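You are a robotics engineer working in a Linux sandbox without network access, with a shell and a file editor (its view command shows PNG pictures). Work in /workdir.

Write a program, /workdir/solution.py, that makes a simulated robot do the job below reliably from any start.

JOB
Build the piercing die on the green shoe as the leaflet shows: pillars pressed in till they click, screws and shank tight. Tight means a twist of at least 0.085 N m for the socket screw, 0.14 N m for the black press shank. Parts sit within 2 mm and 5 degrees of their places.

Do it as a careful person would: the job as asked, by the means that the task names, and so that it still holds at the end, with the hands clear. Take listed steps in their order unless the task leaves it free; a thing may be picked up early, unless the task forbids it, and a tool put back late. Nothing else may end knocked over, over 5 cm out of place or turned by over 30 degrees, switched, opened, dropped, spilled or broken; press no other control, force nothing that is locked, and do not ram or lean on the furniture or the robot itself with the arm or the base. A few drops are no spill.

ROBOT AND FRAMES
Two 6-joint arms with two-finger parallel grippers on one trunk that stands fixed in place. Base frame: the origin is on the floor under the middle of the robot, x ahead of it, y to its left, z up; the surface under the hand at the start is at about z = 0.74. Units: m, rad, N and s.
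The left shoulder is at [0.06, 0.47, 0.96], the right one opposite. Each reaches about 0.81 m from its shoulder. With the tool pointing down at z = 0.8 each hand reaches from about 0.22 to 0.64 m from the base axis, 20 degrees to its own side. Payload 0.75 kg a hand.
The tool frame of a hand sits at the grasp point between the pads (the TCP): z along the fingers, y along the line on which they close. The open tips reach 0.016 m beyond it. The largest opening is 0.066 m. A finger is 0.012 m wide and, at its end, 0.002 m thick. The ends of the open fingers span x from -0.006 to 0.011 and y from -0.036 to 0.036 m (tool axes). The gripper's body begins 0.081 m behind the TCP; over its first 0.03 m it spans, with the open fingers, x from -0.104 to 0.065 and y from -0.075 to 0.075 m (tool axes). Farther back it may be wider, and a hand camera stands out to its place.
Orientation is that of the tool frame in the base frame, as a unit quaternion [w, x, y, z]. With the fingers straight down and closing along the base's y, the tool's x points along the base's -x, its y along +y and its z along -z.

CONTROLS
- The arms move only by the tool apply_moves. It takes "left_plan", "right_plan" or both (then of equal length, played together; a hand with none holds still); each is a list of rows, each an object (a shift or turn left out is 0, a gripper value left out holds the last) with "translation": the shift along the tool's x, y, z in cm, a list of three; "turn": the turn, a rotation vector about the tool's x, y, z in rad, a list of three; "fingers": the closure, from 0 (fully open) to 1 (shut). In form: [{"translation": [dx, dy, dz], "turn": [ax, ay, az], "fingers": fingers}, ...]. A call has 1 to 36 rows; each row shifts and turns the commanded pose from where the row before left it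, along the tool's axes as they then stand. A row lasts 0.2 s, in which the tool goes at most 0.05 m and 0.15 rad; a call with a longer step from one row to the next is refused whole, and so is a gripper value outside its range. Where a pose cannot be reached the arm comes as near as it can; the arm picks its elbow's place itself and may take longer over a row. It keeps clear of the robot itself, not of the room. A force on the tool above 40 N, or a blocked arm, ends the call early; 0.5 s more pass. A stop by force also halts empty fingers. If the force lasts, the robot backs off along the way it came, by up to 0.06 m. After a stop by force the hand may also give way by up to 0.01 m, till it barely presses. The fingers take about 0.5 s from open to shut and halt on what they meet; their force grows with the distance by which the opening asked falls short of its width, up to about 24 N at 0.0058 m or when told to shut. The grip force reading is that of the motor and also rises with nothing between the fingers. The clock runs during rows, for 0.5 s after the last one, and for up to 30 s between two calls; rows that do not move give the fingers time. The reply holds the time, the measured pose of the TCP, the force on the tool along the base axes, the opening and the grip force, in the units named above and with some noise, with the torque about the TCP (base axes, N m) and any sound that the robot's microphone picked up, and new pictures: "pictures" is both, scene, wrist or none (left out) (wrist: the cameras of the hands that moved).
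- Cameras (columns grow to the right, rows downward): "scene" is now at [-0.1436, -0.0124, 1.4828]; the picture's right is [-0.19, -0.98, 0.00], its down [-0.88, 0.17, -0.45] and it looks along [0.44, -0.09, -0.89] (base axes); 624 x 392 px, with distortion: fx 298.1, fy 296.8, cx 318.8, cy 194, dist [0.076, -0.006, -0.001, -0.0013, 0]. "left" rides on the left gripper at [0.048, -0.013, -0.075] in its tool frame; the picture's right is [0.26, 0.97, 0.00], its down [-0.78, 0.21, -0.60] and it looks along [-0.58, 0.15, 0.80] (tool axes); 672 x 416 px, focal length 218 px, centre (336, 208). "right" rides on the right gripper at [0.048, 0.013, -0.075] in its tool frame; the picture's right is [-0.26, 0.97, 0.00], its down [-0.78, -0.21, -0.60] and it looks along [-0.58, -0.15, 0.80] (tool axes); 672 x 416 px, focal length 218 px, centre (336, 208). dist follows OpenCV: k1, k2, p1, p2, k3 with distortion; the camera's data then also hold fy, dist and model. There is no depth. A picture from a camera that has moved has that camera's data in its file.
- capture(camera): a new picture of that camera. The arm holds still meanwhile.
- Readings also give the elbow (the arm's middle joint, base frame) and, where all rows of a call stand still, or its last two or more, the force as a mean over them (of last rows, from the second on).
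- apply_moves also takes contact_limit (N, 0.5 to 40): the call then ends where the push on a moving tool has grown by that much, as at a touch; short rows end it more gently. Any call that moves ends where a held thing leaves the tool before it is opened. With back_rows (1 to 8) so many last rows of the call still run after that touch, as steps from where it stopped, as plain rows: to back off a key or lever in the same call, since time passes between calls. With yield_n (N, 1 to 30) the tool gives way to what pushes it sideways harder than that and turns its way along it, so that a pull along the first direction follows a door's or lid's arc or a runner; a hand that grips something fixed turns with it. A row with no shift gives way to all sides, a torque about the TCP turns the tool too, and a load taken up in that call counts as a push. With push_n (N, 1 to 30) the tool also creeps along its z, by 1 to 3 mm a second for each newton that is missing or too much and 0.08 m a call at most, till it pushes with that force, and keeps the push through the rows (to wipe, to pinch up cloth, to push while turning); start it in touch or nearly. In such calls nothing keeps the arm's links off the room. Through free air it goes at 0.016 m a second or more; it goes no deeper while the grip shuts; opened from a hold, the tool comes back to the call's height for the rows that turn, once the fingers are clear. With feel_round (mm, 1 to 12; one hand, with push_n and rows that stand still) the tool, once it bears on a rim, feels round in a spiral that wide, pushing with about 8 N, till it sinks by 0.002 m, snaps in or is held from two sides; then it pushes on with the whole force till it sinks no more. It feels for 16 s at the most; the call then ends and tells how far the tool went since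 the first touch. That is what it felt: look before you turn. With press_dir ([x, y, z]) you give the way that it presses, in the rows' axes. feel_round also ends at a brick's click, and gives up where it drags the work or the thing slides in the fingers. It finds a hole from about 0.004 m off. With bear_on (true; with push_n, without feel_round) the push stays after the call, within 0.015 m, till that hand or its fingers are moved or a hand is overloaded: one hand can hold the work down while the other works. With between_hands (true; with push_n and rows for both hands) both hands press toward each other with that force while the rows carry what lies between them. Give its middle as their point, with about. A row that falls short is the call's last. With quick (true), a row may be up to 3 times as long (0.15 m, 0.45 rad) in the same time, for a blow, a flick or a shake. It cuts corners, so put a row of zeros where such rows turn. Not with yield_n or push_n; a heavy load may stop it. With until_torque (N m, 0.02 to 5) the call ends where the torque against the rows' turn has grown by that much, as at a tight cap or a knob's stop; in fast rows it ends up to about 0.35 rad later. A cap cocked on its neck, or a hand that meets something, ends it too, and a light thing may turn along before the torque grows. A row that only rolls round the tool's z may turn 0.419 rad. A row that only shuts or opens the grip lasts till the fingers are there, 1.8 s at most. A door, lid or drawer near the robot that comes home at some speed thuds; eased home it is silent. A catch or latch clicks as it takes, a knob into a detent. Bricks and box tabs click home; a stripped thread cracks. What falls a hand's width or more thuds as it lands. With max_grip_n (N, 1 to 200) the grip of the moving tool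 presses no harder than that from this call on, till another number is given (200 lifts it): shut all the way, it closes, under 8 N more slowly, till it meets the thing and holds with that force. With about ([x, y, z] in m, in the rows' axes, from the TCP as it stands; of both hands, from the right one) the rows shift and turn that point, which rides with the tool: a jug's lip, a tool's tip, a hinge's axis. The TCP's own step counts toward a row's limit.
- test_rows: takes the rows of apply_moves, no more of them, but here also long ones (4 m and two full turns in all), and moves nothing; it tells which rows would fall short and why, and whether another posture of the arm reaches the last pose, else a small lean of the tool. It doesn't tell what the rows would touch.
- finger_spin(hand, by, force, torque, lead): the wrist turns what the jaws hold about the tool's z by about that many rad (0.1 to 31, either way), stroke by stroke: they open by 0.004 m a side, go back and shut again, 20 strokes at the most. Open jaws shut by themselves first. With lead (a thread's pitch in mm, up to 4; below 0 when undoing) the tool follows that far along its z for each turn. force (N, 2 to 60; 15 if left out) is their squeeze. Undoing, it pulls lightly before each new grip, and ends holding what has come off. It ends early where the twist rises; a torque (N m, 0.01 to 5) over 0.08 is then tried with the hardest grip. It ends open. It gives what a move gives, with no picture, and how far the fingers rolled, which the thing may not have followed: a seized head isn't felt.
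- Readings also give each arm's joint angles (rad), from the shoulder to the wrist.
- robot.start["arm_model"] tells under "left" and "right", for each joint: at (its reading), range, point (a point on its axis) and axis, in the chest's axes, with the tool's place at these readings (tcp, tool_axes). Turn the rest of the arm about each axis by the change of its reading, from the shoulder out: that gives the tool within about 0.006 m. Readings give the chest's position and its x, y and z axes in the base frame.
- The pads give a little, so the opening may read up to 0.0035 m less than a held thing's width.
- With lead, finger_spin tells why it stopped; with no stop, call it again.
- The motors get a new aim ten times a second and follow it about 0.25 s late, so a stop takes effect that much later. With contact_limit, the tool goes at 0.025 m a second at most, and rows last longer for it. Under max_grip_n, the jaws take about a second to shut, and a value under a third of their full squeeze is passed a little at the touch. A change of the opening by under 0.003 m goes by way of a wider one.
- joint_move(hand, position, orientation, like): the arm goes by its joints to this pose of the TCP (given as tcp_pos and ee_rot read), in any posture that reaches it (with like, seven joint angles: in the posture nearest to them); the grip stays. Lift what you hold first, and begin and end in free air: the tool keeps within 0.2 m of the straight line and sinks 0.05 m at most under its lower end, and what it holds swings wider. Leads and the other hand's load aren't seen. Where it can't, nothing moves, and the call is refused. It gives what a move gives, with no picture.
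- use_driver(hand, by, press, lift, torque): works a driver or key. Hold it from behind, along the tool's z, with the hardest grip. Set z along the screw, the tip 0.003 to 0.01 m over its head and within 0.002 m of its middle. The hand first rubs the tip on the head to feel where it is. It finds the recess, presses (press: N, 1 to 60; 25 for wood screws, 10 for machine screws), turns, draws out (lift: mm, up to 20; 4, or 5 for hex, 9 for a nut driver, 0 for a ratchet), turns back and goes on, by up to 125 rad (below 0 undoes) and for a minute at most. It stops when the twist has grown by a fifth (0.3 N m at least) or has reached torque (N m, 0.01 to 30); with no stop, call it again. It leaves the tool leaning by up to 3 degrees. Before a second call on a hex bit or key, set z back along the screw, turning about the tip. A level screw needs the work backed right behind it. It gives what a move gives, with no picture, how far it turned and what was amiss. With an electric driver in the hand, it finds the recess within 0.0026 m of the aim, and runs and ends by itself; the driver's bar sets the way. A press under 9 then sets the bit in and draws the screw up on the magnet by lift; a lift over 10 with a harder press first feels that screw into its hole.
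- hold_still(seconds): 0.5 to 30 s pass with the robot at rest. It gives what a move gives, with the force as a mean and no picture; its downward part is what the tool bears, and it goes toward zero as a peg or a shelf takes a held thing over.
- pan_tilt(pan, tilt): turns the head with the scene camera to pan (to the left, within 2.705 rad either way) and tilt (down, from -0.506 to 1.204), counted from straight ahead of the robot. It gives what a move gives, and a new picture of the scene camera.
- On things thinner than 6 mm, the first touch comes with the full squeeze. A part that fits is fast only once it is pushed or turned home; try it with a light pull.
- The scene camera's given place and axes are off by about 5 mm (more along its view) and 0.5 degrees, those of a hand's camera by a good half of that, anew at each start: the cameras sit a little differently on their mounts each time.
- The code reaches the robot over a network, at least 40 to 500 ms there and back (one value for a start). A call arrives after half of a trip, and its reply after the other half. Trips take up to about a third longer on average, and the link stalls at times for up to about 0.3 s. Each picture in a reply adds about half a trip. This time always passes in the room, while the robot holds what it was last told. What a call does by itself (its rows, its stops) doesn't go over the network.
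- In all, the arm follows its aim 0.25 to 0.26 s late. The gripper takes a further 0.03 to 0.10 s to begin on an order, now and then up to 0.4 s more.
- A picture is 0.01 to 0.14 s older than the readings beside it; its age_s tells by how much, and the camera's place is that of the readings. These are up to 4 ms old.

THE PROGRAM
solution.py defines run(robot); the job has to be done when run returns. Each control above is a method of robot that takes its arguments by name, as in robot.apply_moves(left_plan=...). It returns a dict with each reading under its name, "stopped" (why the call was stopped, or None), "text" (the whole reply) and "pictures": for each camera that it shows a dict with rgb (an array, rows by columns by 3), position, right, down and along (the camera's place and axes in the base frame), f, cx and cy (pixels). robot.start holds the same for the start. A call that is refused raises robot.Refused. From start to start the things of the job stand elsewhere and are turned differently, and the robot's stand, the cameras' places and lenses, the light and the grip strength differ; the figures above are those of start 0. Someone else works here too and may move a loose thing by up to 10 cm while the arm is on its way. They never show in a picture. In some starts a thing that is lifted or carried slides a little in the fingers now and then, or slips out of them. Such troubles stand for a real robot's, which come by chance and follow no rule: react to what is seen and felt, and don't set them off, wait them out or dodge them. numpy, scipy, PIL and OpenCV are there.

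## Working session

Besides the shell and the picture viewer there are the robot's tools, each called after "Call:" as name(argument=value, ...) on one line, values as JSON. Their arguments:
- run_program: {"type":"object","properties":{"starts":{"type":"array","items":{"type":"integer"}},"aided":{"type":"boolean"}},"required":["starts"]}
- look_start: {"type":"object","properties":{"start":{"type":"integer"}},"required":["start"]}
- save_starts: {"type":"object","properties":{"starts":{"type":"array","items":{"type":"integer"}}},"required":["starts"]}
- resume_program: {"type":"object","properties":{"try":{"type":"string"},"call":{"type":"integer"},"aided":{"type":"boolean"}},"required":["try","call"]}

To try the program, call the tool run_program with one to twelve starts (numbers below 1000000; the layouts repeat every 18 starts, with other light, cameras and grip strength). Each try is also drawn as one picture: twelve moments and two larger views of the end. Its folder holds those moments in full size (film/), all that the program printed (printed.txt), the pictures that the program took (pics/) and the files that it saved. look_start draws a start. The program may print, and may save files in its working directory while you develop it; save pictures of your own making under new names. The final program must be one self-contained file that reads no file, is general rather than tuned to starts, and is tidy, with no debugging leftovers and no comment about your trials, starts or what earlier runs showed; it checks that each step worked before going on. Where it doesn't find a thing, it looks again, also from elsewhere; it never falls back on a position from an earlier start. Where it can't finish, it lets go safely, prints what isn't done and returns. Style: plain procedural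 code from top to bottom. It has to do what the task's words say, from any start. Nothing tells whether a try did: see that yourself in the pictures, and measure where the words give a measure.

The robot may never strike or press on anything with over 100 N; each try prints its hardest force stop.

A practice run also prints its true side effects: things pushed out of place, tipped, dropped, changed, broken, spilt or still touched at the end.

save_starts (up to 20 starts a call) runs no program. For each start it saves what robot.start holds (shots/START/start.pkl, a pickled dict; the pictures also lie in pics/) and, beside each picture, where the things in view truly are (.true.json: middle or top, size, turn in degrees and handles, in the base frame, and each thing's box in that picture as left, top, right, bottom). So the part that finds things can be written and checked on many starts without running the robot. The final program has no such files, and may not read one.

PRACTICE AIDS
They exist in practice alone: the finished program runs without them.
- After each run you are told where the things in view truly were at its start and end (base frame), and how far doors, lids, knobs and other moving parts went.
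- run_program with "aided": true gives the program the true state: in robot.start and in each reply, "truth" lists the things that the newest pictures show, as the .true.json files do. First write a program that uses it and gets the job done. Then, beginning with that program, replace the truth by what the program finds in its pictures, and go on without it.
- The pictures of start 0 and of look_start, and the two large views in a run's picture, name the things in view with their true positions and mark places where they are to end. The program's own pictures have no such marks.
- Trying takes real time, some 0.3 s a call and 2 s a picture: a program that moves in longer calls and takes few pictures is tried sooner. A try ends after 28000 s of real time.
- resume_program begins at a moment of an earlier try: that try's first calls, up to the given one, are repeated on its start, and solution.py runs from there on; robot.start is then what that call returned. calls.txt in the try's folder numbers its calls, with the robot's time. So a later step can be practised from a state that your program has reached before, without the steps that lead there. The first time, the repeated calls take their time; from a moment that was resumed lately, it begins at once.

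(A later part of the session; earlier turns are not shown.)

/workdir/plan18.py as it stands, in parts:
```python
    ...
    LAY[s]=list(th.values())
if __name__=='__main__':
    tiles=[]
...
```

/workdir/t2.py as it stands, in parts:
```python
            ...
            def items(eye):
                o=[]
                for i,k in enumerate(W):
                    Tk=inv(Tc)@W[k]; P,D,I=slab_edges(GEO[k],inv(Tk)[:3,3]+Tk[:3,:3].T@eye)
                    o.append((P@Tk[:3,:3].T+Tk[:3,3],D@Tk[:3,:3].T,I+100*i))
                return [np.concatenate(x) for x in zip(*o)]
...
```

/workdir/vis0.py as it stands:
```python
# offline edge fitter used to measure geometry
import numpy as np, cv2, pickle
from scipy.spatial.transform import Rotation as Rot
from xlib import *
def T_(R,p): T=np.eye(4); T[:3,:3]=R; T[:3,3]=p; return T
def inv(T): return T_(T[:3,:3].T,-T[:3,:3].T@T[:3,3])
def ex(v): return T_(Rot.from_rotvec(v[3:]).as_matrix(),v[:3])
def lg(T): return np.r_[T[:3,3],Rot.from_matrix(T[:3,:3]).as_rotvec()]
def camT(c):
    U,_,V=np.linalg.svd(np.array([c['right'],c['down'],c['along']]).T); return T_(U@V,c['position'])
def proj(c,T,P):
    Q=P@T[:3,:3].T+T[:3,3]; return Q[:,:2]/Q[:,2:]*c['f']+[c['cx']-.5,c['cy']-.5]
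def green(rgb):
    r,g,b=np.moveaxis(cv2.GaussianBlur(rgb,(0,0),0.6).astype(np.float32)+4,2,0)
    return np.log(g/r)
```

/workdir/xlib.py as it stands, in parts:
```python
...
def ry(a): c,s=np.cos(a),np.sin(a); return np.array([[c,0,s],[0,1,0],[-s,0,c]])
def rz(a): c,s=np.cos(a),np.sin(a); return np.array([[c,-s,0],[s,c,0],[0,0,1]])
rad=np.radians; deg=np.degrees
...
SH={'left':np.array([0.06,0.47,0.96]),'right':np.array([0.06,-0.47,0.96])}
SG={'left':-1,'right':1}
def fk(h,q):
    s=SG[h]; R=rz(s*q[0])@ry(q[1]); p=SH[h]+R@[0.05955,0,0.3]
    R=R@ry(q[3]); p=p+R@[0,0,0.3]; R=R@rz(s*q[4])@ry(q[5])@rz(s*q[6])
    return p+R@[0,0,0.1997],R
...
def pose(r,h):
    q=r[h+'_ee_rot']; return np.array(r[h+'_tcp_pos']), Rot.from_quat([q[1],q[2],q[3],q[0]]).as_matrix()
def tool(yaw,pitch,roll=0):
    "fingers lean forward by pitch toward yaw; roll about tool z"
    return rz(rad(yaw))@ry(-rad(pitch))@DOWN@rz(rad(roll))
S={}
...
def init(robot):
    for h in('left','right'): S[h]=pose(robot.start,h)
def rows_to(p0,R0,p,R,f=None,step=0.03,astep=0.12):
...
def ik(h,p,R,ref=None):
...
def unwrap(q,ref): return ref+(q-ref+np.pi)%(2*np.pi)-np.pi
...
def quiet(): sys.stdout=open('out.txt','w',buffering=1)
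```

View /workdir/v/plan18.png

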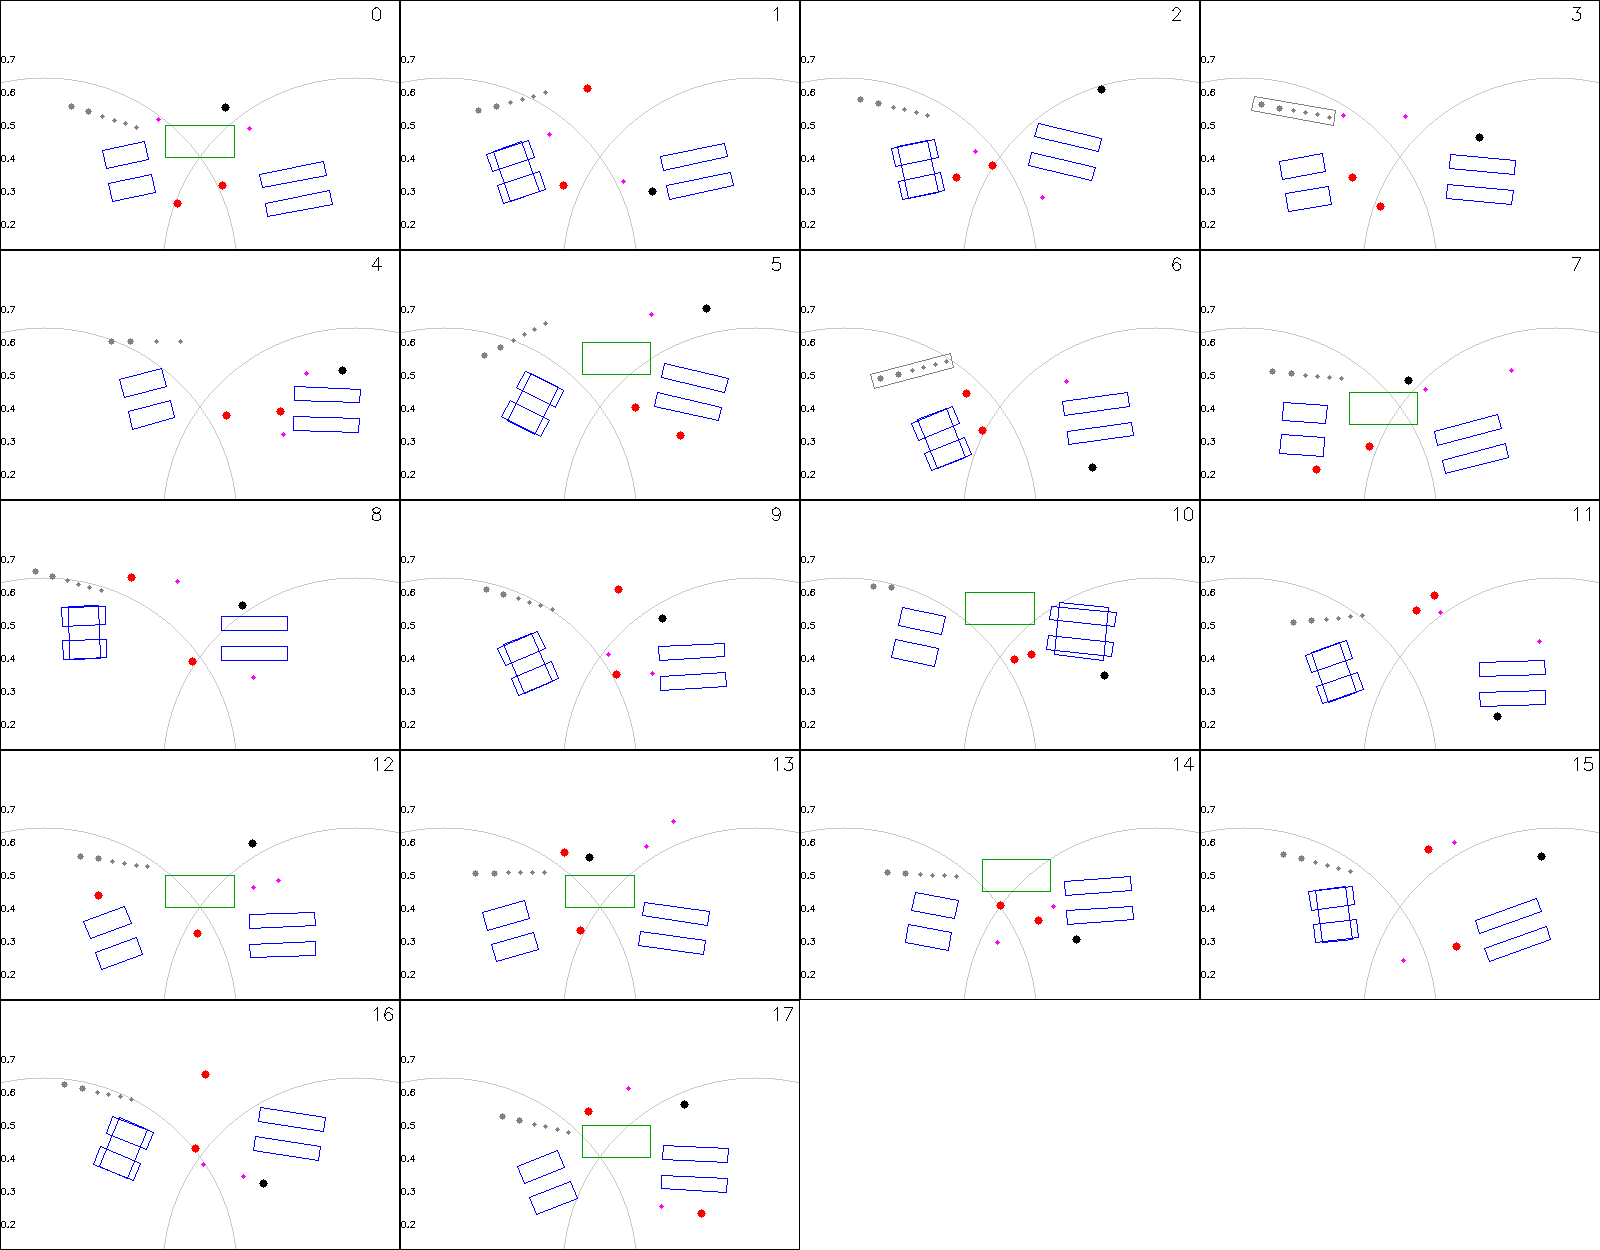

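View /workdir/runs/009_start0/film.png

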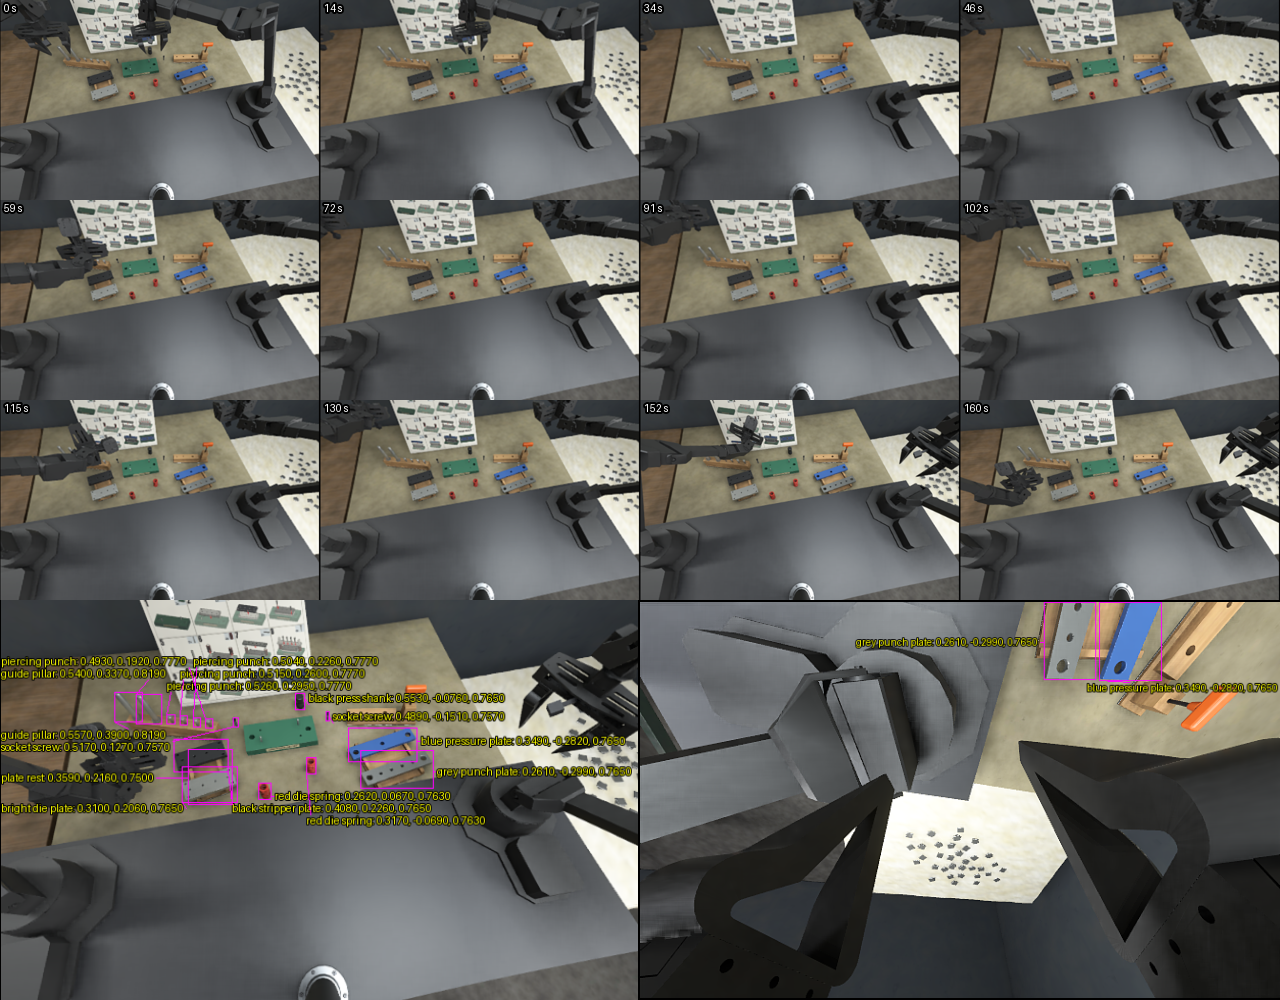

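```bash
cd /workdir; cat t4.py; cat > solution.py <<'E'
import sys; sys.path.insert(0,'/workdir')
from xlib import *
def run(robot):
    init(robot); quiet(); rng=np.random.default_rng(1); L=[]; H=('left','right')
    def both(Q,n=1,hold=0):
        plans={}
        for h in H:
            p,R=fk(h,Q[h]); plans[h]=rows_to(*S[h],p,R); S[h]=(p,R)
        m=max(len(v) for v in plans.values())+hold
        r=robot.apply_moves(**{h+'_plan':v+[{}]*(m-len(v)) for h,v in plans.items()})
        if 'reach' in r['text']: print(r['text'])
        r.pop('pictures',None); L.append((dict(Q),m,r)); return r
    t0=time.time()
    for k,(rr,az,z,pit) in enumerate([(.35,-20,1.02,0),(.42,-25,1.0,0),(.5,-20,.95,0),(.55,-15,.94,0),(.6,-10,.95,20),(.66,0,.93,35),(.45,-30,.92,0),(.33,-30,.9,0),(.5,-35,.92,15)]):
        Q={}
        for h in H:
            a=az*-SG[h]; Q[h]=ik(h,np.r_[SH[h][:2]+rr*np.array([np.cos(rad(a)),np.sin(rad(a))]),z],tool(a,pit,20))
        both(Q); Q0=dict(Q)
        for i in range(16):
            Q={h:Q0[h]+rng.uniform(-1,1,7)*[.025,.05,0,.04,.03,.03,.03] for h in H}
            both(Q)
            if i%8==7:
                for j in range(3): both(Q,hold=4)
    print(time.time()-t0)
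    pickle.dump(L,open('log.pkl','wb'))
E
```

```text
from vis1 import *
OUT=pickle.load(open('cal.pkl','rb'))
I6=[0,1,3,4,5,6]
def chain(h,q):
    s=SG[h]; R1=rz(s*q[0]); R2=R1@ry(q[1]); p4=SH[h]+R2@[0.05955,0,0.3]; R4=R2@ry(q[3]); p6=p4+R4@[0,0,.3]
    R5=R4@rz(s*q[4]); R6=R5@ry(q[5]); R7=R6@rz(s*q[6]); p=p6+R7@[0,0,.1997]
    ax=[s*R1[:,2],R2[:,1],R4[:,1],s*R4[:,2],R6[:,1],s*R7[:,2]]; pt=[SH[h],SH[h],p4,p6,p6,p]
    return np.array(ax),np.array(pt),p,R7
def feats(v):
    h=v['hand']; p,R=pose(v['r'],h); q=ik(h,p,R); ax,pt,p,R=chain(h,q)
    ms=[(0.79,1,pt[1]*.33+pt[2]*.67),(0.32,2,pt[2]*.5+pt[3]*.5),(0.41,3,pt[2]*.17+pt[3]*.83),(0.115,4,pt[3]+R[:,2]*.04),(0.55,5,pt[3]+R[:,2]*.12-R[:,0]*.005)]
    tau=np.array([sum(ax[j]@np.cross(c-pt[j],[0,0,-9.81*m]) for m,k,c in ms if k>=j) for j in range(6)])
    return q,tau
for st,(W,V) in OUT.items():
  L=pickle.load(open(f'runs/008_start{st}/log.pkl','rb'))
  hist={}; prev={}; sg={}
  for h,cmd,r in L:
      if h=='scene': continue
      q=ik(h,*pose(r,h)); d=q-prev.get(h,q); prev[h]=q; sg[h]=np.clip(sg.get(h,0)+d[I6]/0.01,-1,1); hist[r['time_s']]=sg[h]
  for h in('left','right'):
    vs=[v for v in V if v['hand']==h and v['score']>0.4]
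    F=[feats(v) for v in vs]; M=[inv(T_(*pose(v['r'],h)[::-1]))@v['Tc'] for v in vs]
    def model(x,mode):
        out=[]
        for v,(q,tau),m in zip(vs,F,M):
            q=q.copy(); q[I6]+=x[:6]
            if mode>0: q[I6]+=x[12:18]*tau
            if mode>1: q[I6]+=x[18:24]*np.tanh(tau/0.03)
            if mode>2: q[I6]+=x[24:30]*hist[v['r']['time_s']]
            p,R=fk(h,q); out.append(T_(R,p)@m@ex(x[6:12]))
        return out
    def fun(x,mode,raw=False):
        r=[];E=[]
        for v,T in zip(vs,model(x,mode)):
            for k,f in v['fits'].items():
                if f['score']<0.55: continue
                i=30+3*list(W).index(k)
                Wk=W[k] if k=='shoe' else W[k]@ex(np.r_[x[i:i+2],0,0,0,x[i+2]*5])
                e=lg(inv(f['T'])@inv(T)@Wk); C=np.linalg.inv(f['H']/.7**2+np.eye(6))+np.diag([.3e-3]*3+[rad(.1)]*3)**2
                r.append(np.linalg.solve(np.linalg.cholesky(C),e))
                if k=='shoe':E.append(e)
        if raw: return np.array(E)
        return np.r_[np.concatenate(r),x[:6]/.05,x[6:9]/.003,x[9:12]/.006,x[12:18]/.03,x[18:30]/.01,x[30:]/.001]
    x=np.zeros(45)
    for mode in(0,1,2,3):
        for it in range(3):
            r=fun(x,mode); J=np.array([(fun(x+1e-6*e,mode)-r)/1e-6 for e in np.eye(45)]).T; d=np.zeros(45)
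            for k in range(6):
                w=1/(1+((r+J@d)/(3 if it or mode or k>2 else 100))**2); w[-45:]=1; d=-np.linalg.solve(J.T@(w[:,None]*J),J.T@(w*r))
            x=x+d
        r=fun(x,mode)
        print(st,h,mode,'cost %.0f'%np.log1p(r**2).sum(),'resid',np.round(np.median(abs(fun(x,mode,True)),0)*np.r_[[1e3]*3,[57.3]*3],2),[f"off {np.round(deg(x[:6]),2)} cam {np.round(x[6:9]*1e3,1)} {np.round(deg(x[9:12]),2)}",f"flex {np.round(x[12:18]*1e3,1)}",f"flex {np.round(x[12:18]*1e3,1)} lash {np.round(x[18:24]*1e3,1)}",f"dir {np.round(x[24:30]*1e3,1)}"][mode])
```

Call:
run_program(starts=[0,19,38])

```text
start 0: the program ran to its end; ended at 274 s after 207 calls; force stops 0; side effects: none; picture: runs/010_start0/film.png
truly, at the start (base frame, m): bright die plate middle [0.31, 0.206, 0.765], turned -78.0 degrees; black stripper plate middle [0.408, 0.226, 0.765], turned -78.0 degrees; red die spring middle [0.262, 0.067, 0.763], turned 1.0 degrees; red die spring middle [0.317, -0.069, 0.763], turned 70.0 degrees; piercing punch middle [0.526, 0.295, 0.777], turned -108.0 degrees; piercing punch middle [0.515, 0.26, 0.777], turned -108.0 degrees; piercing punch middle [0.504, 0.226, 0.777], turned -108.0 degrees; piercing punch middle [0.493, 0.192, 0.777], turned -108.0 degrees; grey punch plate middle [0.261, -0.299, 0.765], turned -79.0 degrees; blue pressure plate middle [0.349, -0.282, 0.765], turned -79.0 degrees; guide pillar middle [0.557, 0.39, 0.819], turned -108.0 degrees; socket screw middle [0.489, -0.151, 0.757], turned 145.0 degrees; guide pillar middle [0.54, 0.337, 0.819], turned -108.0 degrees; socket screw middle [0.517, 0.127, 0.757], turned 128.0 degrees; black press shank middle [0.553, -0.076, 0.765], turned 129.0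 degrees; green die shoe middle [0.449, 0.0, 0.762], turned -90.0 degrees
truly, at the end (base frame, m): bright die plate middle [0.31, 0.206, 0.765], turned -78.0 degrees; black stripper plate middle [0.408, 0.226, 0.765], turned -78.0 degrees; red die spring middle [0.262, 0.067, 0.763], turned 1.0 degrees; red die spring middle [0.317, -0.069, 0.763], turned 70.0 degrees; piercing punch middle [0.526, 0.295, 0.777], turned -108.0 degrees; piercing punch middle [0.515, 0.26, 0.777], turned -108.0 degrees; piercing punch middle [0.504, 0.226, 0.777], turned -108.0 degrees; piercing punch middle [0.493, 0.192, 0.777], turned -108.0 degrees; grey punch plate middle [0.261, -0.299, 0.765], turned -79.0 degrees; blue pressure plate middle [0.349, -0.282, 0.765], turned -79.0 degrees; guide pillar middle [0.557, 0.39, 0.819], turned -108.0 degrees; socket screw middle [0.489, -0.151, 0.757], turned 145.0 degrees; guide pillar middle [0.54, 0.337, 0.819], turned -108.0 degrees; socket screw middle [0.517, 0.127, 0.757], turned 128.0 degrees; black press shank middle [0.553, -0.076, 0.765], turned 129.0 degrees; drilled block middle [0.526, 0.295, 0.76], turned -108.0 degrees

start 19: the program ran to its end; ended at 232 s after 207 calls; force stops 0; side effects: none; picture: runs/010_start19/film.png
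truly, at the start (base frame, m): bright die plate middle [0.311, 0.238, 0.765], turned -71.0 degrees; black stripper plate middle [0.406, 0.271, 0.765], turned -71.0 degrees; red die spring middle [0.612, 0.039, 0.763], turned 58.0 degrees; red die spring middle [0.318, 0.11, 0.763], turned 152.0 degrees; piercing punch middle [0.569, 0.271, 0.777], turned -75.0 degrees; piercing punch middle [0.578, 0.236, 0.777], turned -75.0 degrees; piercing punch middle [0.587, 0.201, 0.777], turned -75.0 degrees; piercing punch middle [0.597, 0.166, 0.777], turned -75.0 degrees; grey punch plate middle [0.316, -0.304, 0.765], turned -78.0 degrees; blue pressure plate middle [0.404, -0.285, 0.765], turned -78.0 degrees; guide pillar middle [0.543, 0.367, 0.819], turned -75.0 degrees; socket screw middle [0.328, -0.07, 0.757], turned -177.0 degrees; guide pillar middle [0.557, 0.314, 0.819], turned -75.0 degrees; socket screw middle [0.47, 0.152, 0.757], turned 99.0 degrees; black press shank middle [0.298, -0.16, 0.765], turned -83.0 degrees; plate rest middle [0.358, 0.254, 0.75], turned -71.0 degrees
truly, at the end (base frame, m): bright die plate middle [0.311, 0.238, 0.765], turned -71.0 degrees; black stripper plate middle [0.406, 0.271, 0.765], turned -71.0 degrees; red die spring middle [0.612, 0.039, 0.763], turned 58.0 degrees; red die spring middle [0.318, 0.11, 0.763], turned 152.0 degrees; piercing punch middle [0.569, 0.271, 0.777], turned -75.0 degrees; piercing punch middle [0.597, 0.166, 0.777], turned -75.0 degrees; grey punch plate middle [0.316, -0.304, 0.765], turned -78.0 degrees; blue pressure plate middle [0.404, -0.285, 0.765], turned -78.0 degrees; guide pillar middle [0.543, 0.367, 0.819], turned -75.0 degrees; socket screw middle [0.328, -0.07, 0.757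], turned -177.0 degrees; guide pillar middle [0.557, 0.314, 0.819], turned -75.0 degrees; socket screw middle [0.47, 0.152, 0.757], turned 99.0 degrees; black press shank middle [0.298, -0.16, 0.765], turned -83.0 degrees; drilled block middle [0.569, 0.271, 0.76], turned -75.0 degrees; orange hex key middle [0.603, -0.315, 0.809], turned -76.0 degrees; drilled block middle [0.584, -0.239, 0.771], turned -76.0 degrees

start 38: the program ran to its end; ended at 228 s after 207 calls; force stops 0; side effects: none; picture: runs/010_start38/film.png
truly, at the start (base frame, m): bright die plate middle [0.316, 0.238, 0.765], turned -78.0 degrees; black stripper plate middle [0.414, 0.258, 0.765], turned -78.0 degrees; red die spring middle [0.34, 0.131, 0.763], turned 145.0 degrees; red die spring middle [0.378, 0.023, 0.763], turned 149.0 degrees; piercing punch middle [0.554, 0.324, 0.777], turned -103.0 degrees; piercing punch middle [0.546, 0.289, 0.777], turned -103.0 degrees; piercing punch middle [0.537, 0.254, 0.777], turned -103.0 degrees; piercing punch middle [0.529, 0.219, 0.777], turned -103.0 degrees; grey punch plate middle [0.374, -0.187, 0.765], turned -103.0 degrees; blue pressure plate middle [0.462, -0.207, 0.765], turned -103.0 degrees; guide pillar middle [0.576, 0.422, 0.819], turned -103.0 degrees; socket screw middle [0.28, -0.13, 0.757], turned 117.0 degrees; guide pillar middle [0.564, 0.368, 0.819], turned -103.0 degrees; socket screw middle [0.421, 0.075, 0.757], turned -31.0 degrees; black press shank middle [0.609, -0.308, 0.765], turned 8.0 degrees; plate rest middle [0.365, 0.248, 0.75], turned -78.0 degrees
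truly, at the end (base frame, m): bright die plate middle [0.316, 0.238, 0.765], turned -78.0 degrees; black stripper plate middle [0.414, 0.258, 0.765], turned -78.0 degrees; red die spring middle [0.34, 0.131, 0.763], turned 145.0 degrees; red die spring middle [0.378, 0.023, 0.763], turned 149.0 degrees; piercing punch middle [0.554, 0.324, 0.777], turned -103.0 degrees; piercing punch middle [0.546, 0.289, 0.777], turned -103.0 degrees; piercing punch middle [0.537, 0.254, 0.777], turned -103.0 degrees; piercing punch middle [0.529, 0.219, 0.777], turned -103.0 degrees; grey punch plate middle [0.374, -0.187, 0.765], turned -103.0 degrees; blue pressure plate middle [0.462, -0.207, 0.765], turned -103.0 degrees; guide pillar middle [0.576, 0.422, 0.819], turned -103.0 degrees; socket screw middle [0.28, -0.13, 0.757], turned 117.0 degrees; guide pillar middle [0.564, 0.368, 0.819], turned -103.0 degrees; socket screw middle [0.421, 0.075, 0.757], turned -31.0 degrees; orange hex key middle [0.564, -0.29, 0.809], turned -90.0 degrees; plate rest middle [0.418, -0.197, 0.75], turned -103.0 degrees
```

```bash
cd /workdir; ls runs; tail -n 3 runs/01[0-9]*/out.txt
```

```text
002_start1
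003_start0
004_start0
005_start0
006_start0
007_start0
008_start0
008_start12
008_start13
009_start0
010_start0
010_start19
010_start38
==> runs/010_start0/out.txt <==
272.25189781188965

==> runs/010_start19/out.txt <==
238.0621039867401

==> runs/010_start38/out.txt <==
235.04149532318115
```

```bash
cd /workdir; ls -l --time-style=full-iso runs/010_*/{solution.py,out.txt,log.pkl,film.png} | cut -c24-; cat > an2.py <<'E'
from xlib import *
I6=[0,1,3,4,5,6]
def chain(h,q):
    s=SG[h]; R1=rz(s*q[0]); R2=R1@ry(q[1]); p4=SH[h]+R2@[0.05955,0,0.3]; R4=R2@ry(q[3]); p6=p4+R4@[0,0,.3]
    R5=R4@rz(s*q[4]); R6=R5@ry(q[5]); R7=R6@rz(s*q[6]); p=p6+R7@[0,0,.1997]
    ax=[s*R1[:,2],R2[:,1],R4[:,1],s*R4[:,2],R6[:,1],s*R7[:,2]]; pt=[SH[h],SH[h],p4,p6,p6,p]
    return np.array(ax),np.array(pt),p,R7
def grav(h,q):
    ax,pt,p,R=chain(h,q)
    ms=[(0.79,1,pt[1]*.33+pt[2]*.67),(0.32,2,pt[2]*.5+pt[3]*.5),(0.41,3,pt[2]*.17+pt[3]*.83),(0.115,4,pt[3]+R[:,2]*.04),(0.55,5,pt[3]+R[:,2]*.12-R[:,0]*.005)]
    return np.array([sum(ax[j]@np.cross(c-pt[j],[0,0,-9.81*m]) for m,k,c in ms if k>=j) for j in range(6)])
if __name__=='__main__':
  import matplotlib; matplotlib.use('Agg'); import matplotlib.pyplot as plt
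  fig,A=plt.subplots(6,3,figsize=(18,15))
  for c,st in enumerate((0,19,38)):
    L=pickle.load(open(f'runs/010_start{st}/log.pkl','rb'))
    for h,mk in(('left','o'),('right','x')):
        qc=np.array([l[0][h] for l in L])[:,I6]; q=np.array([l[2][h+'_joint angles'] for l in L]); g=np.array([grav(h,x) for x in q]); q=q[:,I6]
        d=np.diff(q,axis=0); e=(qc-q)[1:]
        for j in range(6): A[j,c].scatter(np.clip(d[:,j]*1e3,-80,80),e[:,j]*1e3,c=g[1:,j],marker=mk,s=14); A[j,c].grid(True)
  plt.tight_layout(); plt.savefig('v/fr.png',dpi=80)
E
python an2.py
```

```text
t 1522857 1970-01-01 00:00:00.000000000 +0000 runs/010_start0/film.png
t  463885 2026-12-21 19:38:49.238691611 +0000 runs/010_start0/log.pkl
t      19 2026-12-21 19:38:49.222691611 +0000 runs/010_start0/out.txt
t    1193 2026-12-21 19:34:13.353214739 +0000 runs/010_start0/solution.py
t 1461376 1970-01-01 00:00:00.000000000 +0000 runs/010_start19/film.png
t  463894 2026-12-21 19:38:15.150690437 +0000 runs/010_start19/log.pkl
t      18 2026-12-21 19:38:15.138690436 +0000 runs/010_start19/out.txt
t    1193 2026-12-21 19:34:14.312337686 +0000 runs/010_start19/solution.py
t 1493778 1970-01-01 00:00:00.000000000 +0000 runs/010_start38/film.png
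t  463533 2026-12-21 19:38:12.566690348 +0000 runs/010_start38/log.pkl
t      19 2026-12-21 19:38:12.554690347 +0000 runs/010_start38/out.txt
t    1193 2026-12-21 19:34:14.865923838 +0000 runs/010_start38/solution.pyTraceback (most recent call last):
  File "/workdir/an2.py", line 13, in <module>
    import matplotlib; matplotlib.use('Agg'); import matplotlib.pyplot as plt
    ^^^^^^^^^^^^^^^^^
ModuleNotFoundError: No module named 'matplotlib'
```

```bash
cd /workdir
python - <<'E'
import re
s=open('/workdir/an2.py').read(); open('/workdir/an2.py','w').write(s[:s.index("if __name__")])
E
cat > an3.py <<'E'
from an2 import *
for st in (0,19,38):
  L=pickle.load(open(f'runs/010_start{st}/log.pkl','rb'))
  for h in('left','right'):
    qc=np.array([l[0][h] for l in L])[:,I6]; q=np.array([l[2][h+'_joint angles'] for l in L]); g=np.array([grav(h,x) for x in q])[1:]; q=q[:,I6]
    d=np.diff(q,axis=0)*1e3; e=(qc-q)[1:]*1e3; dc=np.diff(qc,axis=0)
    out=[]
    for j in range(6):
        k=(abs(d[:,j])>5)&(abs(dc[:,j])>0)&(abs(d[:,j])<100); s=np.sign(d[k,j]); G=g[k,j]; Gm=np.median(G) if j in(1,2) else 0
        A=np.c_[s*0+1,s,G-Gm,s*(abs(G)-abs(Gm))][:,:4 if j in (1,2,4) else 2]
        x=np.linalg.lstsq(A,e[k,j],rcond=None)[0]; out.append(f'{np.round(x,1)} sd {np.std(e[k,j]-A@x):.1f}'+(f' g{Gm:.1f}' if Gm else ''))
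    print(st,h[0],' | '.join(out))
L=pickle.load(open(f'runs/010_start19/log.pkl','rb')); h='left'
qc=np.array([l[0][h] for l in L])[:,I6]; q=np.array([l[2][h+'_joint angles'] for l in L])[:,I6]
for i in range(46,70): print(round(L[i][2]['time_s']-L[i-1][2]['time_s'],1),np.round((q[i]-q[i-1])*1e3),np.round((qc[i]-q[i])*1e3),L[i][2][h+'_ft_force'])
E
python an3.py
```

```text
0 l [0.9 2.6] sd 2.2 | [-10.1  19.3  -4.    1.5] sd 3.9 g6.5 | [ 1.9  5.5  8.4 -2.2] sd 5.8 g3.4 | [-0.9  2.1] sd 4.8 | [ -1.8   2.6 -19.9   4.5] sd 4.2 | [0.5 3.1] sd 4.4
0 r [4.5 2.5] sd 3.2 | [-7.  20.3 -4.2  1.4] sd 6.2 g6.6 | [-3.8  6.8 -6.1 -0. ] sd 7.6 g3.4 | [-16.2   2.9] sd 4.9 | [-1.8  4.   3.6 -0.5] sd 5.1 | [8.4 3.5] sd 4.1
19 l [0.1 3.4] sd 1.9 | [-11.   19.5  -3.5   1.6] sd 4.1 g6.6 | [ 4.3  6.  16.  -6.7] sd 6.1 g3.4 | [2.3 2. ] sd 4.7 | [ -2.8   4.5 -20.2  -0.9] sd 5.2 | [1.2 3.1] sd 3.7
19 r [3.9 2.4] sd 2.7 | [-12.2  19.3  -5.2   0.7] sd 7.8 g6.6 | [ 0.6  6.4  2.  -0.5] sd 6.3 g3.4 | [-14.8   2.6] sd 4.8 | [-2.1  4.  -9.1 -3.1] sd 4.5 | [9.1 3. ] sd 3.9
38 l [1.3 2.5] sd 3.1 | [-8.9 18.  -4.3  1.2] sd 5.4 g6.5 | [-0.2  5.4  2.5 -4.7] sd 9.4 g3.4 | [-4.3  2.5] sd 5.0 | [ -1.6   4.1 -13.5  -3.5] sd 6.6 | [3.1 2.4] sd 4.9
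38 r [4.9 2.8] sd 3.3 | [-10.7  18.2  -5.2   1.8] sd 5.3 g6.6 | [ 0.5  7.6  0.1 -1.1] sd 8.7 g3.4 | [-17.7   3.2] sd 5.0 | [-1.9  4.6 -6.8 -6.3] sd 5.5 | [10.5  2.7] sd 4.7
1.4 [ -89.  283. -284.   19.    8.   12.] [-5. 11. -7.  7. -4.  4.] [-17.1, 5.9, -4.4]
0.7 [ 11.   3.  21. -16.   6.  -7.] [  2. -20.   5.   2.   5.  -0.] [14.6, -5.3, -0.1]
1.0 [-25.  42.  -2.  47.   5.  20.] [-2. 12. -9.  4.  1.  3.] [-15.1, 5.2, -1.1]
1.0 [ 27. -37. -30.  -1.  -7. -21.] [  2. -37.   0.   1. -13.  -2.] [0.4, -0.1, -5.3]
1.0 [-16.  34.   0.  -9.  14.  33.] [-9.  7.  8.  3.  4.  1.] [-4.0, 0.4, 0.5]
0.8 [-18.  -7.   7. -23. -32. -19.] [ -5. -43.  16.   1. -15. -10.] [12.0, -5.6, 0.0]
0.8 [  9.  -2.  14. -14.   2.   0.] [  2. -23.  12.   1.   3.   0.] [13.4, -4.1, 0.7]
0.9 [ 18. -23.   5.  46.  37. -23.] [  0. -36.  13.   5.   1.  -7.] [16.6, -5.7, -1.5]
1.0 [  3.   2. -59.   0.  -2.   2.] [  0.  -1.   4.   1. -12.  -0.] [-16.5, 7.3, -3.2]
1.5 [ 0.  0. -2.  0.  0.  0.] [  0.  -1.   6.   1. -12.  -0.] [-14.7, 6.0, -2.6]
1.6 [ 0.  0.  0. -2.  0.  0.] [  0.  -1.   6.   3. -12.  -0.] [-12.4, 5.1, -1.1]
1.6 [ 0.  0. -2.  0.  0.  0.] [  0.  -1.   8.   3. -12.  -0.] [-11.0, 4.7, -1.9]
0.8 [-31.  -4.  48. -18. -35.  15.] [ -4. -40.  19.  -2. -14.   5.] [20.8, -7.8, 2.3]
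0.8 [38. -3. -2.  7. -2.  4.] [  1. -21.  -7.   7.   2.   2.] [-4.6, 0.9, -6.1]
0.8 [  2.   0.  -4. -12.  -5.  14.] [ -3. -17. -10.   2.  -4.   5.] [-5.5, 1.3, -3.6]
0.8 [ -2.  40. -21. -10.  -3.   0.] [-7. 11. -7.  3. -7. -5.] [-16.4, 5.6, -1.7]
0.9 [-16. -47.  13.  29.  12. -39.] [ -5. -33.   8.   4.   2.  -5.] [18.2, -7.7, 0.1]
0.8 [-15.  12.   1. -14.  21.   7.] [-4. 11.  1.  2.  4.  1.] [-4.9, 1.3, 0.0]
0.8 [10.  4. 11. 11.  3. 39.] [  4. -16.  -4.   4.   5.   8.] [13.5, -3.7, 1.0]
0.8 [  7.  -2.  16.   7. -29.  -4.] [  4. -31.   4.   5.  -9.   2.] [20.1, -7.1, 2.7]
1.6 [ 0. -2.  1.  0.  0.  0.] [  4. -29.   3.   5.  -9.   2.] [19.2, -6.3, 1.4]
1.6 [ 2.  0.  0.  0. -2.  0.] [  2. -29.   3.   5.  -7.   2.] [17.1, -5.7, -0.1]
1.6 [ 0. -2.  2.  0.  0.  0.] [  2. -27.   1.   5.  -7.   2.] [15.3, -4.8, 0.6]
1.2 [ -93.  232. -405.  -21.  162.  -15.] [-3.  4.  4. -0. -5. -2.] [-23.2, 5.8, -5.6]
```

```bash
cd /workdir; cat > an3.py <<'E'
from an2 import *
from vis0 import T_,ex,inv
from scipy.optimize import least_squares
for st in (0,19,38):
  L=pickle.load(open(f'runs/010_start{st}/log.pkl','rb'))
  for h in('left','right'):
    Tc=[T_(*fk(h,l[0][h])[::-1]) for l in L]; q=np.array([l[2][h+'_joint angles'] for l in L]); g=np.array([grav(h,x) for x in q])[1:]
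    q2=np.array([unwrap(ik(h,*pose(l[2],h)),x) for l,x in zip(L,q)])
    if st==0: print('q from pose - q',np.round((q2-q).mean(0)*1e3,1),np.round((q2-q).std(0)*1e3,1), 'pos',np.round(np.std([fk(h,x)[0]-pose(l[2],h)[0] for l,x in zip(L,q)],0)*1e3,2))
    qr=q[:,I6]; d=np.diff(qr,axis=0)*1e3; dc=np.diff(np.array([l[0][h] for l in L])[:,I6],axis=0)
    c0=T_(np.eye(3),[.36,.29 if h=='left' else -.065,1])
    def f(x,show=False):
        E=c0@ex(x)@inv(c0); qc=np.array([unwrap(ik(h,(E@T)[:3,3],(E@T)[:3,:3]),y) for T,y in zip(Tc,q)])[:,I6]; e=(qc-qr)[1:]*1e3; R=[];out=[]
        for j in range(6):
            k=(abs(d[:,j])>5)&(abs(dc[:,j])>0)&(abs(d[:,j])<100); s=np.sign(d[k,j]); G=g[k,j]; Gm={1:6.5,2:3.4,4:0}.get(j,0)
            A=np.c_[s,s*0+1,G-Gm,s*(abs(G)-abs(Gm))][:,:4 if j in (1,2,4) else 1]
            y=np.linalg.lstsq(A,e[k,j],rcond=None)[0]; R.append(e[k,j]-A@y); out.append(f'{np.round(y,1)} sd {np.std(R[-1]):.1f}')
        if show: print(st,h[0],np.round(x*1e3,1),' | '.join(out))
        return np.r_[np.concatenate(R),x*200]
    x=least_squares(f,np.zeros(6)+1e-4,diff_step=None,max_nfev=5).x; f(x,True)
E
python an3.py
```

```text
q from pose - q [-0.1 -0.2  0.   0.6  0.2 -1.   0.7] [0.8 0.9 0.  1.4 1.2 1.4 1.2] pos [0.25 0.32 0.39]
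0 l [ 0.1  0.3  1.2 -1.4 -3.   0.1] [2.6] sd 2.1 | [ 19.3 -12.9  -3.7   1.6] sd 3.9 | [ 5.6  0.4  6.2 -2. ] sd 5.8 | [2.1] sd 4.1 | [  2.6  -1.2 -18.6   4.4] sd 4.2 | [3.1] sd 4.3
q from pose - q [ 0.1 -0.3  0.   0.6 -0.4 -1.2  0.9] [0.7 0.9 0.  1.5 1.1 1.5 1.2] pos [0.23 0.31 0.36]
0 r [ 1.  -1.6  0.5  2.7  1.1  1. ] [2.5] sd 3.1 | [20.2 -3.9 -3.   1.4] sd 5.8 | [  6.8  -7.4 -19.7   0. ] sd 7.5 | [2.5] sd 4.4 | [ 4.  -1.8 12.3 -0.7] sd 4.8 | [3.4] sd 3.8
19 l [ 1.1  0.4  0.1  1.5 -2.6 -1.2] [3.3] sd 1.9 | [19.4 -8.4 -2.9  1.6] sd 4.1 | [ 6.3 -1.9  5.3 -5.9] sd 5.2 | [2.] sd 4.3 | [  4.6  -2.3 -11.8  -0.8] sd 4.6 | [3.1] sd 3.8
19 r [ 0.8 -1.8  0.2  2.7  1.   1. ] [2.3] sd 2.6 | [19.3 -9.8 -4.1  0.8] sd 7.2 | [  6.3  -1.  -10.4  -0.5] sd 6.4 | [2.4] sd 4.2 | [ 4.  -3.6 -1.  -3.8] sd 4.3 | [3.] sd 3.7
38 l [ 0.1  0.7  0.5 -2.7 -0.7 -1.3] [2.6] sd 2.9 | [ 18.  -10.2  -3.8   1.2] sd 5.3 | [ 5.4  0.3 -1.8 -4.4] sd 9.2 | [2.6] sd 4.5 | [  4.2  -2.6 -10.4  -3.8] sd 6.5 | [2.3] sd 4.8
38 r [ 1.4 -1.7  0.3  2.6  1.   1.1] [2.7] sd 3.1 | [18.2 -6.6 -3.8  2. ] sd 4.7 | [  7.7  -5.  -17.   -0.5] sd 8.2 | [3.1] sd 4.5 | [ 4.7 -1.6  4.5 -7.1] sd 5.3 | [2.5] sd 4.4
```

```bash
cd /workdir; cat > an4.py <<'E'
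from an2 import *
np.set_printoptions(precision=1,linewidth=200)
L=pickle.load(open(f'runs/010_start19/log.pkl','rb')); h='right'
q=np.array([l[2][h+'_joint angles'] for l in L]); qc=np.array([l[0][h] for l in L])
tau=[]
for l,x in zip(L,q):
    ax,pt,p,R=chain(h,x); r=l[2]; tau.append(np.cross(ax,p-pt)@r[h+'_ft_force']+ax@r[h+'_wrist_torque'])
tau=np.array(tau); e=(qc-q)[:,I6]*1e3
for b in range(9):
    s=slice(b*23,b*23+23); out=[]
    for j in range(6):
        A=np.c_[np.ones(23),tau[s,j]]; y=np.linalg.lstsq(A,e[s,j],rcond=None)[0]; out.append('%5.1f %6.1f (%.1f)'%(*y,np.std(e[s,j]-A@y)))
    print(b,' | '.join(out))
for i in range(46,70): print(np.round((q[i]-q[i-1])[I6]*1e3),np.round((qc[i]-qc[i-1])[I6]*1e3),np.round(e[i]),np.round(tau[i]*10))
print(L[50][2].keys()); print(L[50][2]['right_joint angles'],L[50][2]['right_tcp_pos'])
E
python an4.py
```

```text
0  10.0   -7.2 (3.2) |  -3.2   -2.4 (11.2) |  -1.7   -2.3 (2.6) | -11.9   -4.6 (2.8) |  -0.5   -0.8 (4.5) |  12.2  -84.7 (4.4)
1   5.6   -4.4 (2.5) |  -2.1   -4.3 (14.0) |  -0.8   -2.2 (2.7) | -12.7  -11.4 (3.0) |   0.2   -0.3 (3.7) |   9.2  -45.6 (3.0)
2   5.5   -4.9 (2.2) | -12.6   -4.3 (13.4) |   3.0   -2.4 (4.8) | -14.6  -10.3 (2.5) |  -4.6   -0.2 (4.5) |   7.8  -57.0 (3.5)
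3   3.4   -3.9 (2.1) | -15.0    1.0 (18.4) |   4.1   -0.8 (7.7) | -15.4   -7.1 (2.6) |  -5.9    0.0 (6.0) |   6.9 -109.6 (3.0)
4   3.5   -4.7 (2.5) | -28.7   -0.1 (13.6) |   3.3   -0.4 (10.6) | -18.0  -19.3 (2.9) |  -6.2   -1.4 (8.4) |   5.6  -47.1 (3.3)
5   3.1   -4.9 (2.6) | -15.9   -2.8 (15.2) |   2.0   -1.0 (8.7) | -23.8   -4.5 (5.3) |  -9.0   -0.3 (6.1) |  10.2  -10.9 (3.5)
6   2.2   -7.3 (1.9) |  -6.8   -6.2 (16.9) |  -0.9   -1.9 (4.1) | -11.2   -5.6 (1.5) |  -1.5   -0.5 (4.5) |   6.9  -53.9 (2.4)
7   2.3   -4.9 (2.9) |  -4.6   -4.4 (8.7) |  -2.0   -2.6 (2.9) | -13.5  -11.1 (2.9) |  -2.0   -1.9 (4.6) |  12.0  -49.7 (4.3)
8   3.7   -0.8 (2.9) |   0.1   -6.5 (13.5) |  -1.5   -1.7 (4.4) | -12.6  -11.0 (3.5) |  -1.6   -0.3 (4.2) |   8.0  -19.6 (3.3)
[ -86.  307. -324.    0.   13.  -17.] [ -90.  304. -332.   -3.    8.  -25.] [  2.   8.  -7. -16.  -3.   5.] [ 3. 14. 46.  1. 31.  0.]
[ -5.   7. -41. -23.   7.  -2.] [ -7.   5. -40. -20.  13.  -6.] [  0.   6.  -6. -13.   3.   1.] [ 1. 18. 49.  2. 32.  1.]
[11. 25. 39. 38. 12. 14.] [18. 25. 50. 38. 10. 31.] [  7.   7.   5. -13.   1.  17.] [ -2. -25. -18.  -1.  -3.  -0.]
[-34.  -7. -42. -31. -23. -12.] [-35. -52. -49. -38. -35. -22.] [  6. -38.  -2. -20. -10.   7.] [ 1. 30. 13.  2. -3.  1.]
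[  4.   8.  19. -10. -16.   5.] [ 6. 50. 32. -8. -9. 13.] [  8.   4.  11. -18.  -3.  15.] [ -0. -21. -15.   0.  -3.  -0.]
[10.  0. 26. 22. 35.  5.] [10. -7. 22. 31. 43. -1.] [  7.  -3.   7. -10.   5.   9.] [ -2. -14. -22.  -2. -13.  -0.]
[  7.   0. -19.   9. -15.   0.] [  5. -12. -22.   9. -34.  -8.] [  6. -15.   4. -10. -13.   1.] [-7. 19. 32. -4. 20. -0.]
[20. 16.  9.  3. 17. -3.] [20. 34. 24. -1. 23. -2.] [  5.   3.  19. -13.  -7.   3.] [  2. -15.  -5.   0.   1.   0.]
[  0. -28.  -4. -24. -31. -33.] [ -0. -63. -29. -28. -33. -30.] [  5. -33.  -6. -17.  -8.   5.] [ 7. 31. 16.  4. -0.  0.]
[ 0.  0. -1.  0.  0.  0.] [0. 0. 0. 0. 0. 0.] [  5. -33.  -5. -17.  -8.   5.] [ 0. 28. 15.  1. -1.  0.]
[ 0. -2. -2.  0.  0.  0.] [0. 0. 0. 0. 0. 0.] [  5. -31.  -3. -17.  -8.   5.] [ 3. 24. 11.  2. -2.  1.]
[0. 0. 0. 0. 0. 0.] [0. 0. 0. 0. 0. 0.] [  5. -31.  -3. -17.  -8.   5.] [ 4. 21.  5.  3. -5.  0.]
[-11.   0.   0.  33.   5.  17.] [-14.  20.   6.  39.  12.  26.] [  2. -11.   3. -11.  -1.  14.] [  4.  -4. -16.   0. -13.  -1.]
[-7. 16. 12.  7. 17. 26.] [-9. 37. 16.  7. 21. 20.] [  0.  10.   7. -11.   3.   8.] [  8. -22. -15.   2.  -3.  -0.]
[ -3.   0.  -5. -28. -21. -43.] [ -2. -18. -22. -36. -30. -48.] [  2.  -8. -10. -19.  -6.   3.] [ 3. 20. 22.  2. 11.  1.]
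[ 0.  0. 21. 25. 37. 26.] [  2. -13.  41.  32.  42.  33.] [  3. -21.   9. -12.  -1.  10.] [ -1.  -6. -36.  -1. -29.  -1.]
[ -6.   0. -42. -34. -16.  14.] [ -8.  20. -53. -38. -20.  15.] [  2.  -1.  -2. -16.  -4.  11.] [-0.  4. 18.  0. 15. -1.]
[  7. -28.  35.  39.  -7. -28.] [ 14. -66.  47.  43.  -8. -32.] [  9. -39.  11. -12.  -5.   7.] [ -5.  -8. -50.  -1. -37.  -0.]
[ -1.  -5. -14.  -5. -12.  26.] [ -6.  15. -28. -11. -14.  33.] [  3. -19.  -4. -19.  -8.  14.] [ 4. 20. 26.  1. 13. -0.]
[ 15.   2.  23. -28.   0.   0.] [ 20.  -1.  42. -27.   3.  -8.] [  9. -22.  15. -17.  -5.   6.] [ -2. -10. -34.   1. -25.   1.]
[ 0. -2.  3.  0.  0.  0.] [0. 0. 0. 0. 0. 0.] [  9. -20.  12. -17.  -5.   6.] [ -5. -15. -32.  -1. -21.   1.]
[ 0.  0.  0. -2.  2.  0.] [0. 0. 0. 0. 0. 0.] [  9. -20.  12. -15.  -7.   6.] [ -2.  -3. -23.   0. -19.   1.]
[0. 0. 2. 0. 0. 0.] [0. 0. 0. 0. 0. 0.] [  9. -20.  10. -15.  -7.   6.] [ -3.  -4. -21.   0. -16.   0.]
[ -96.  239. -405.    5.  159.  -12.] [-101.  259. -413.    8.  156.  -13.] [  4.   0.   2. -12.  -9.   5.] [ 7. 23. 52.  1. 42.  0.]
dict_keys(['stopped', 'text', 'time_s', 'left_tcp_pos', 'left_ee_rot', 'left_ft_force', 'left_wrist_torque', 'left_opening', 'left_gripper_force', 'left_joint angles', 'left_elbow', 'right_tcp_pos', 'right_ee_rot', 'right_ft_force', 'right_wrist_torque', 'right_opening', 'right_gripper_force', 'right_joint angles', 'right_elbow', "left joints allow a turn about the tool's z of", "right joints allow a turn about the tool's z of", 'chest position', 'chest axes', 'head pan, tilt'])
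[0.323, 0.553, 0.0, 1.157, -0.01, 1.422, 0.349] [0.5415, -0.3114, 0.9425]
```

```bash
cd /workdir; python - <<'E'
s=open('an3.py').read()
s=s.replace("x=least_squares(f,np.zeros(6)+1e-4,diff_step=None,max_nfev=5).x; f(x,True)","""x=np.zeros(6); r=f(x); J=np.array([(f(1e-4*e)-r)/1e-4 for e in np.eye(6)]).T; x=-np.linalg.lstsq(J,r,rcond=None)[0]; f(x,True)""")
open('an3.py','w').write(s)
E
python an3.py; python -c "
import pickle
for s in (0,1,2):
  d=pickle.load(open(f'/workdir/shots/{s}/start.pkl','rb')); print([d[k] for k in d if 'tcp' in k or 'rot' in k]); print(d['arm_model']['right']['tcp'],d['arm_model']['right']['tool_axes'])"
```

```text
q from pose - q [-0.1 -0.2  0.   0.6  0.2 -1.   0.7] [0.8 0.9 0.  1.4 1.2 1.4 1.2] pos [0.25 0.32 0.39]
0 l [ -0.1   0.4   6.6  -6.9 -16.5   0.4] [2.7] sd 2.2 | [ 19.3 -26.   -3.4   1.6] sd 3.8 | [ 5.7 -2.5  4.1 -1.8] sd 5.8 | [2.4] sd 2.7 | [  2.6   0.4 -17.7   4.3] sd 4.2 | [3.1] sd 3.8
q from pose - q [ 0.1 -0.3  0.   0.6 -0.4 -1.2  0.9] [0.7 0.9 0.  1.5 1.1 1.5 1.2] pos [0.23 0.31 0.36]
0 r [  0.2   0.1  16.2  20.8 -12.5   0.4] [2.7] sd 2.5 | [ 19.8 -23.2  -1.8   1.2] sd 5.9 | [  7.1 -21.6 -15.6   0.6] sd 6.5 | [2.6] sd 2.6 | [ 3.8 13.9  3.3  0.3] sd 4.8 | [3.3] sd 3.7
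19 l [  0.8   0.5   4.9  -3.4 -17.1  -2. ] [3.5] sd 2.0 | [ 19.5 -21.7  -2.6   1.7] sd 4.1 | [ 6.3 -3.4  2.1 -5.6] sd 5.2 | [2.4] sd 2.6 | [ 4.6 -3.1 -8.6 -0.8] sd 4.5 | [3.1] sd 3.2
19 r [ -0.3  -0.1  11.6  19.2 -12.3   1.9] [2.5] sd 2.0 | [ 19.2 -26.2  -3.5   0.9] sd 7.2 | [ 6.4 -6.1 -5.1 -0.4] sd 6.1 | [2.6] sd 2.5 | [ 4.   0.5 -5.3 -3.2] sd 4.2 | [2.9] sd 3.5
38 l [ -0.3   0.5   5.8  -8.8 -14.4  -1.8] [2.7] sd 2.8 | [ 18.  -23.5  -3.5   1.2] sd 5.3 | [ 5.5 -2.4 -3.6 -4.3] sd 9.1 | [2.7] sd 2.9 | [ 4.2 -1.4 -9.3 -3.8] sd 6.6 | [2.2] sd 4.6
38 r [  0.9   0.4  15.5  22.5 -12.8   1.2] [3.] sd 3.0 | [ 18.  -23.8  -2.3   1.9] sd 4.9 | [  8.2 -19.3 -14.1  -0.6] sd 7.1 | [2.7] sd 2.8 | [ 4.7 10.6 -1.4 -6.6] sd 5.0 | [2.5] sd 4.5
[[0.3705, 0.29, 1.0171], [-0.003, 0.001, 1.0, 0.003], [0.348, -0.065, 0.9834], [-0.003, -0.001, 1.0, -0.006]]
[0.3479, -0.0648, 0.0233] [[-1.0, -0.0012, 0.0073], [-0.0013, 0.9999, -0.0122], [-0.0073, -0.0122, -0.9999]]
[[0.363, 0.2082, 1.0162], [-0.004, 0.001, 1.0, 0.004], [0.2886, -0.0281, 1.0489], [-0.003, -0.002, 1.0, -0.005]]
[0.2887, -0.0279, 0.0892] [[-1.0, -0.0037, 0.005], [-0.0037, 0.9999, -0.0112], [-0.005, -0.0112, -0.9999]]
[[0.4197, 0.2837, 0.9985], [-0.004, 0.001, 1.0, 0.004], [0.3496, -0.0558, 0.9818], [-0.003, -0.001, 1.0, -0.006]]
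[0.3496, -0.0558, 0.0219] [[-1.0, -0.0014, 0.0078], [-0.0015, 0.9999, -0.0121], [-0.0078, -0.0122, -0.9999]]
```

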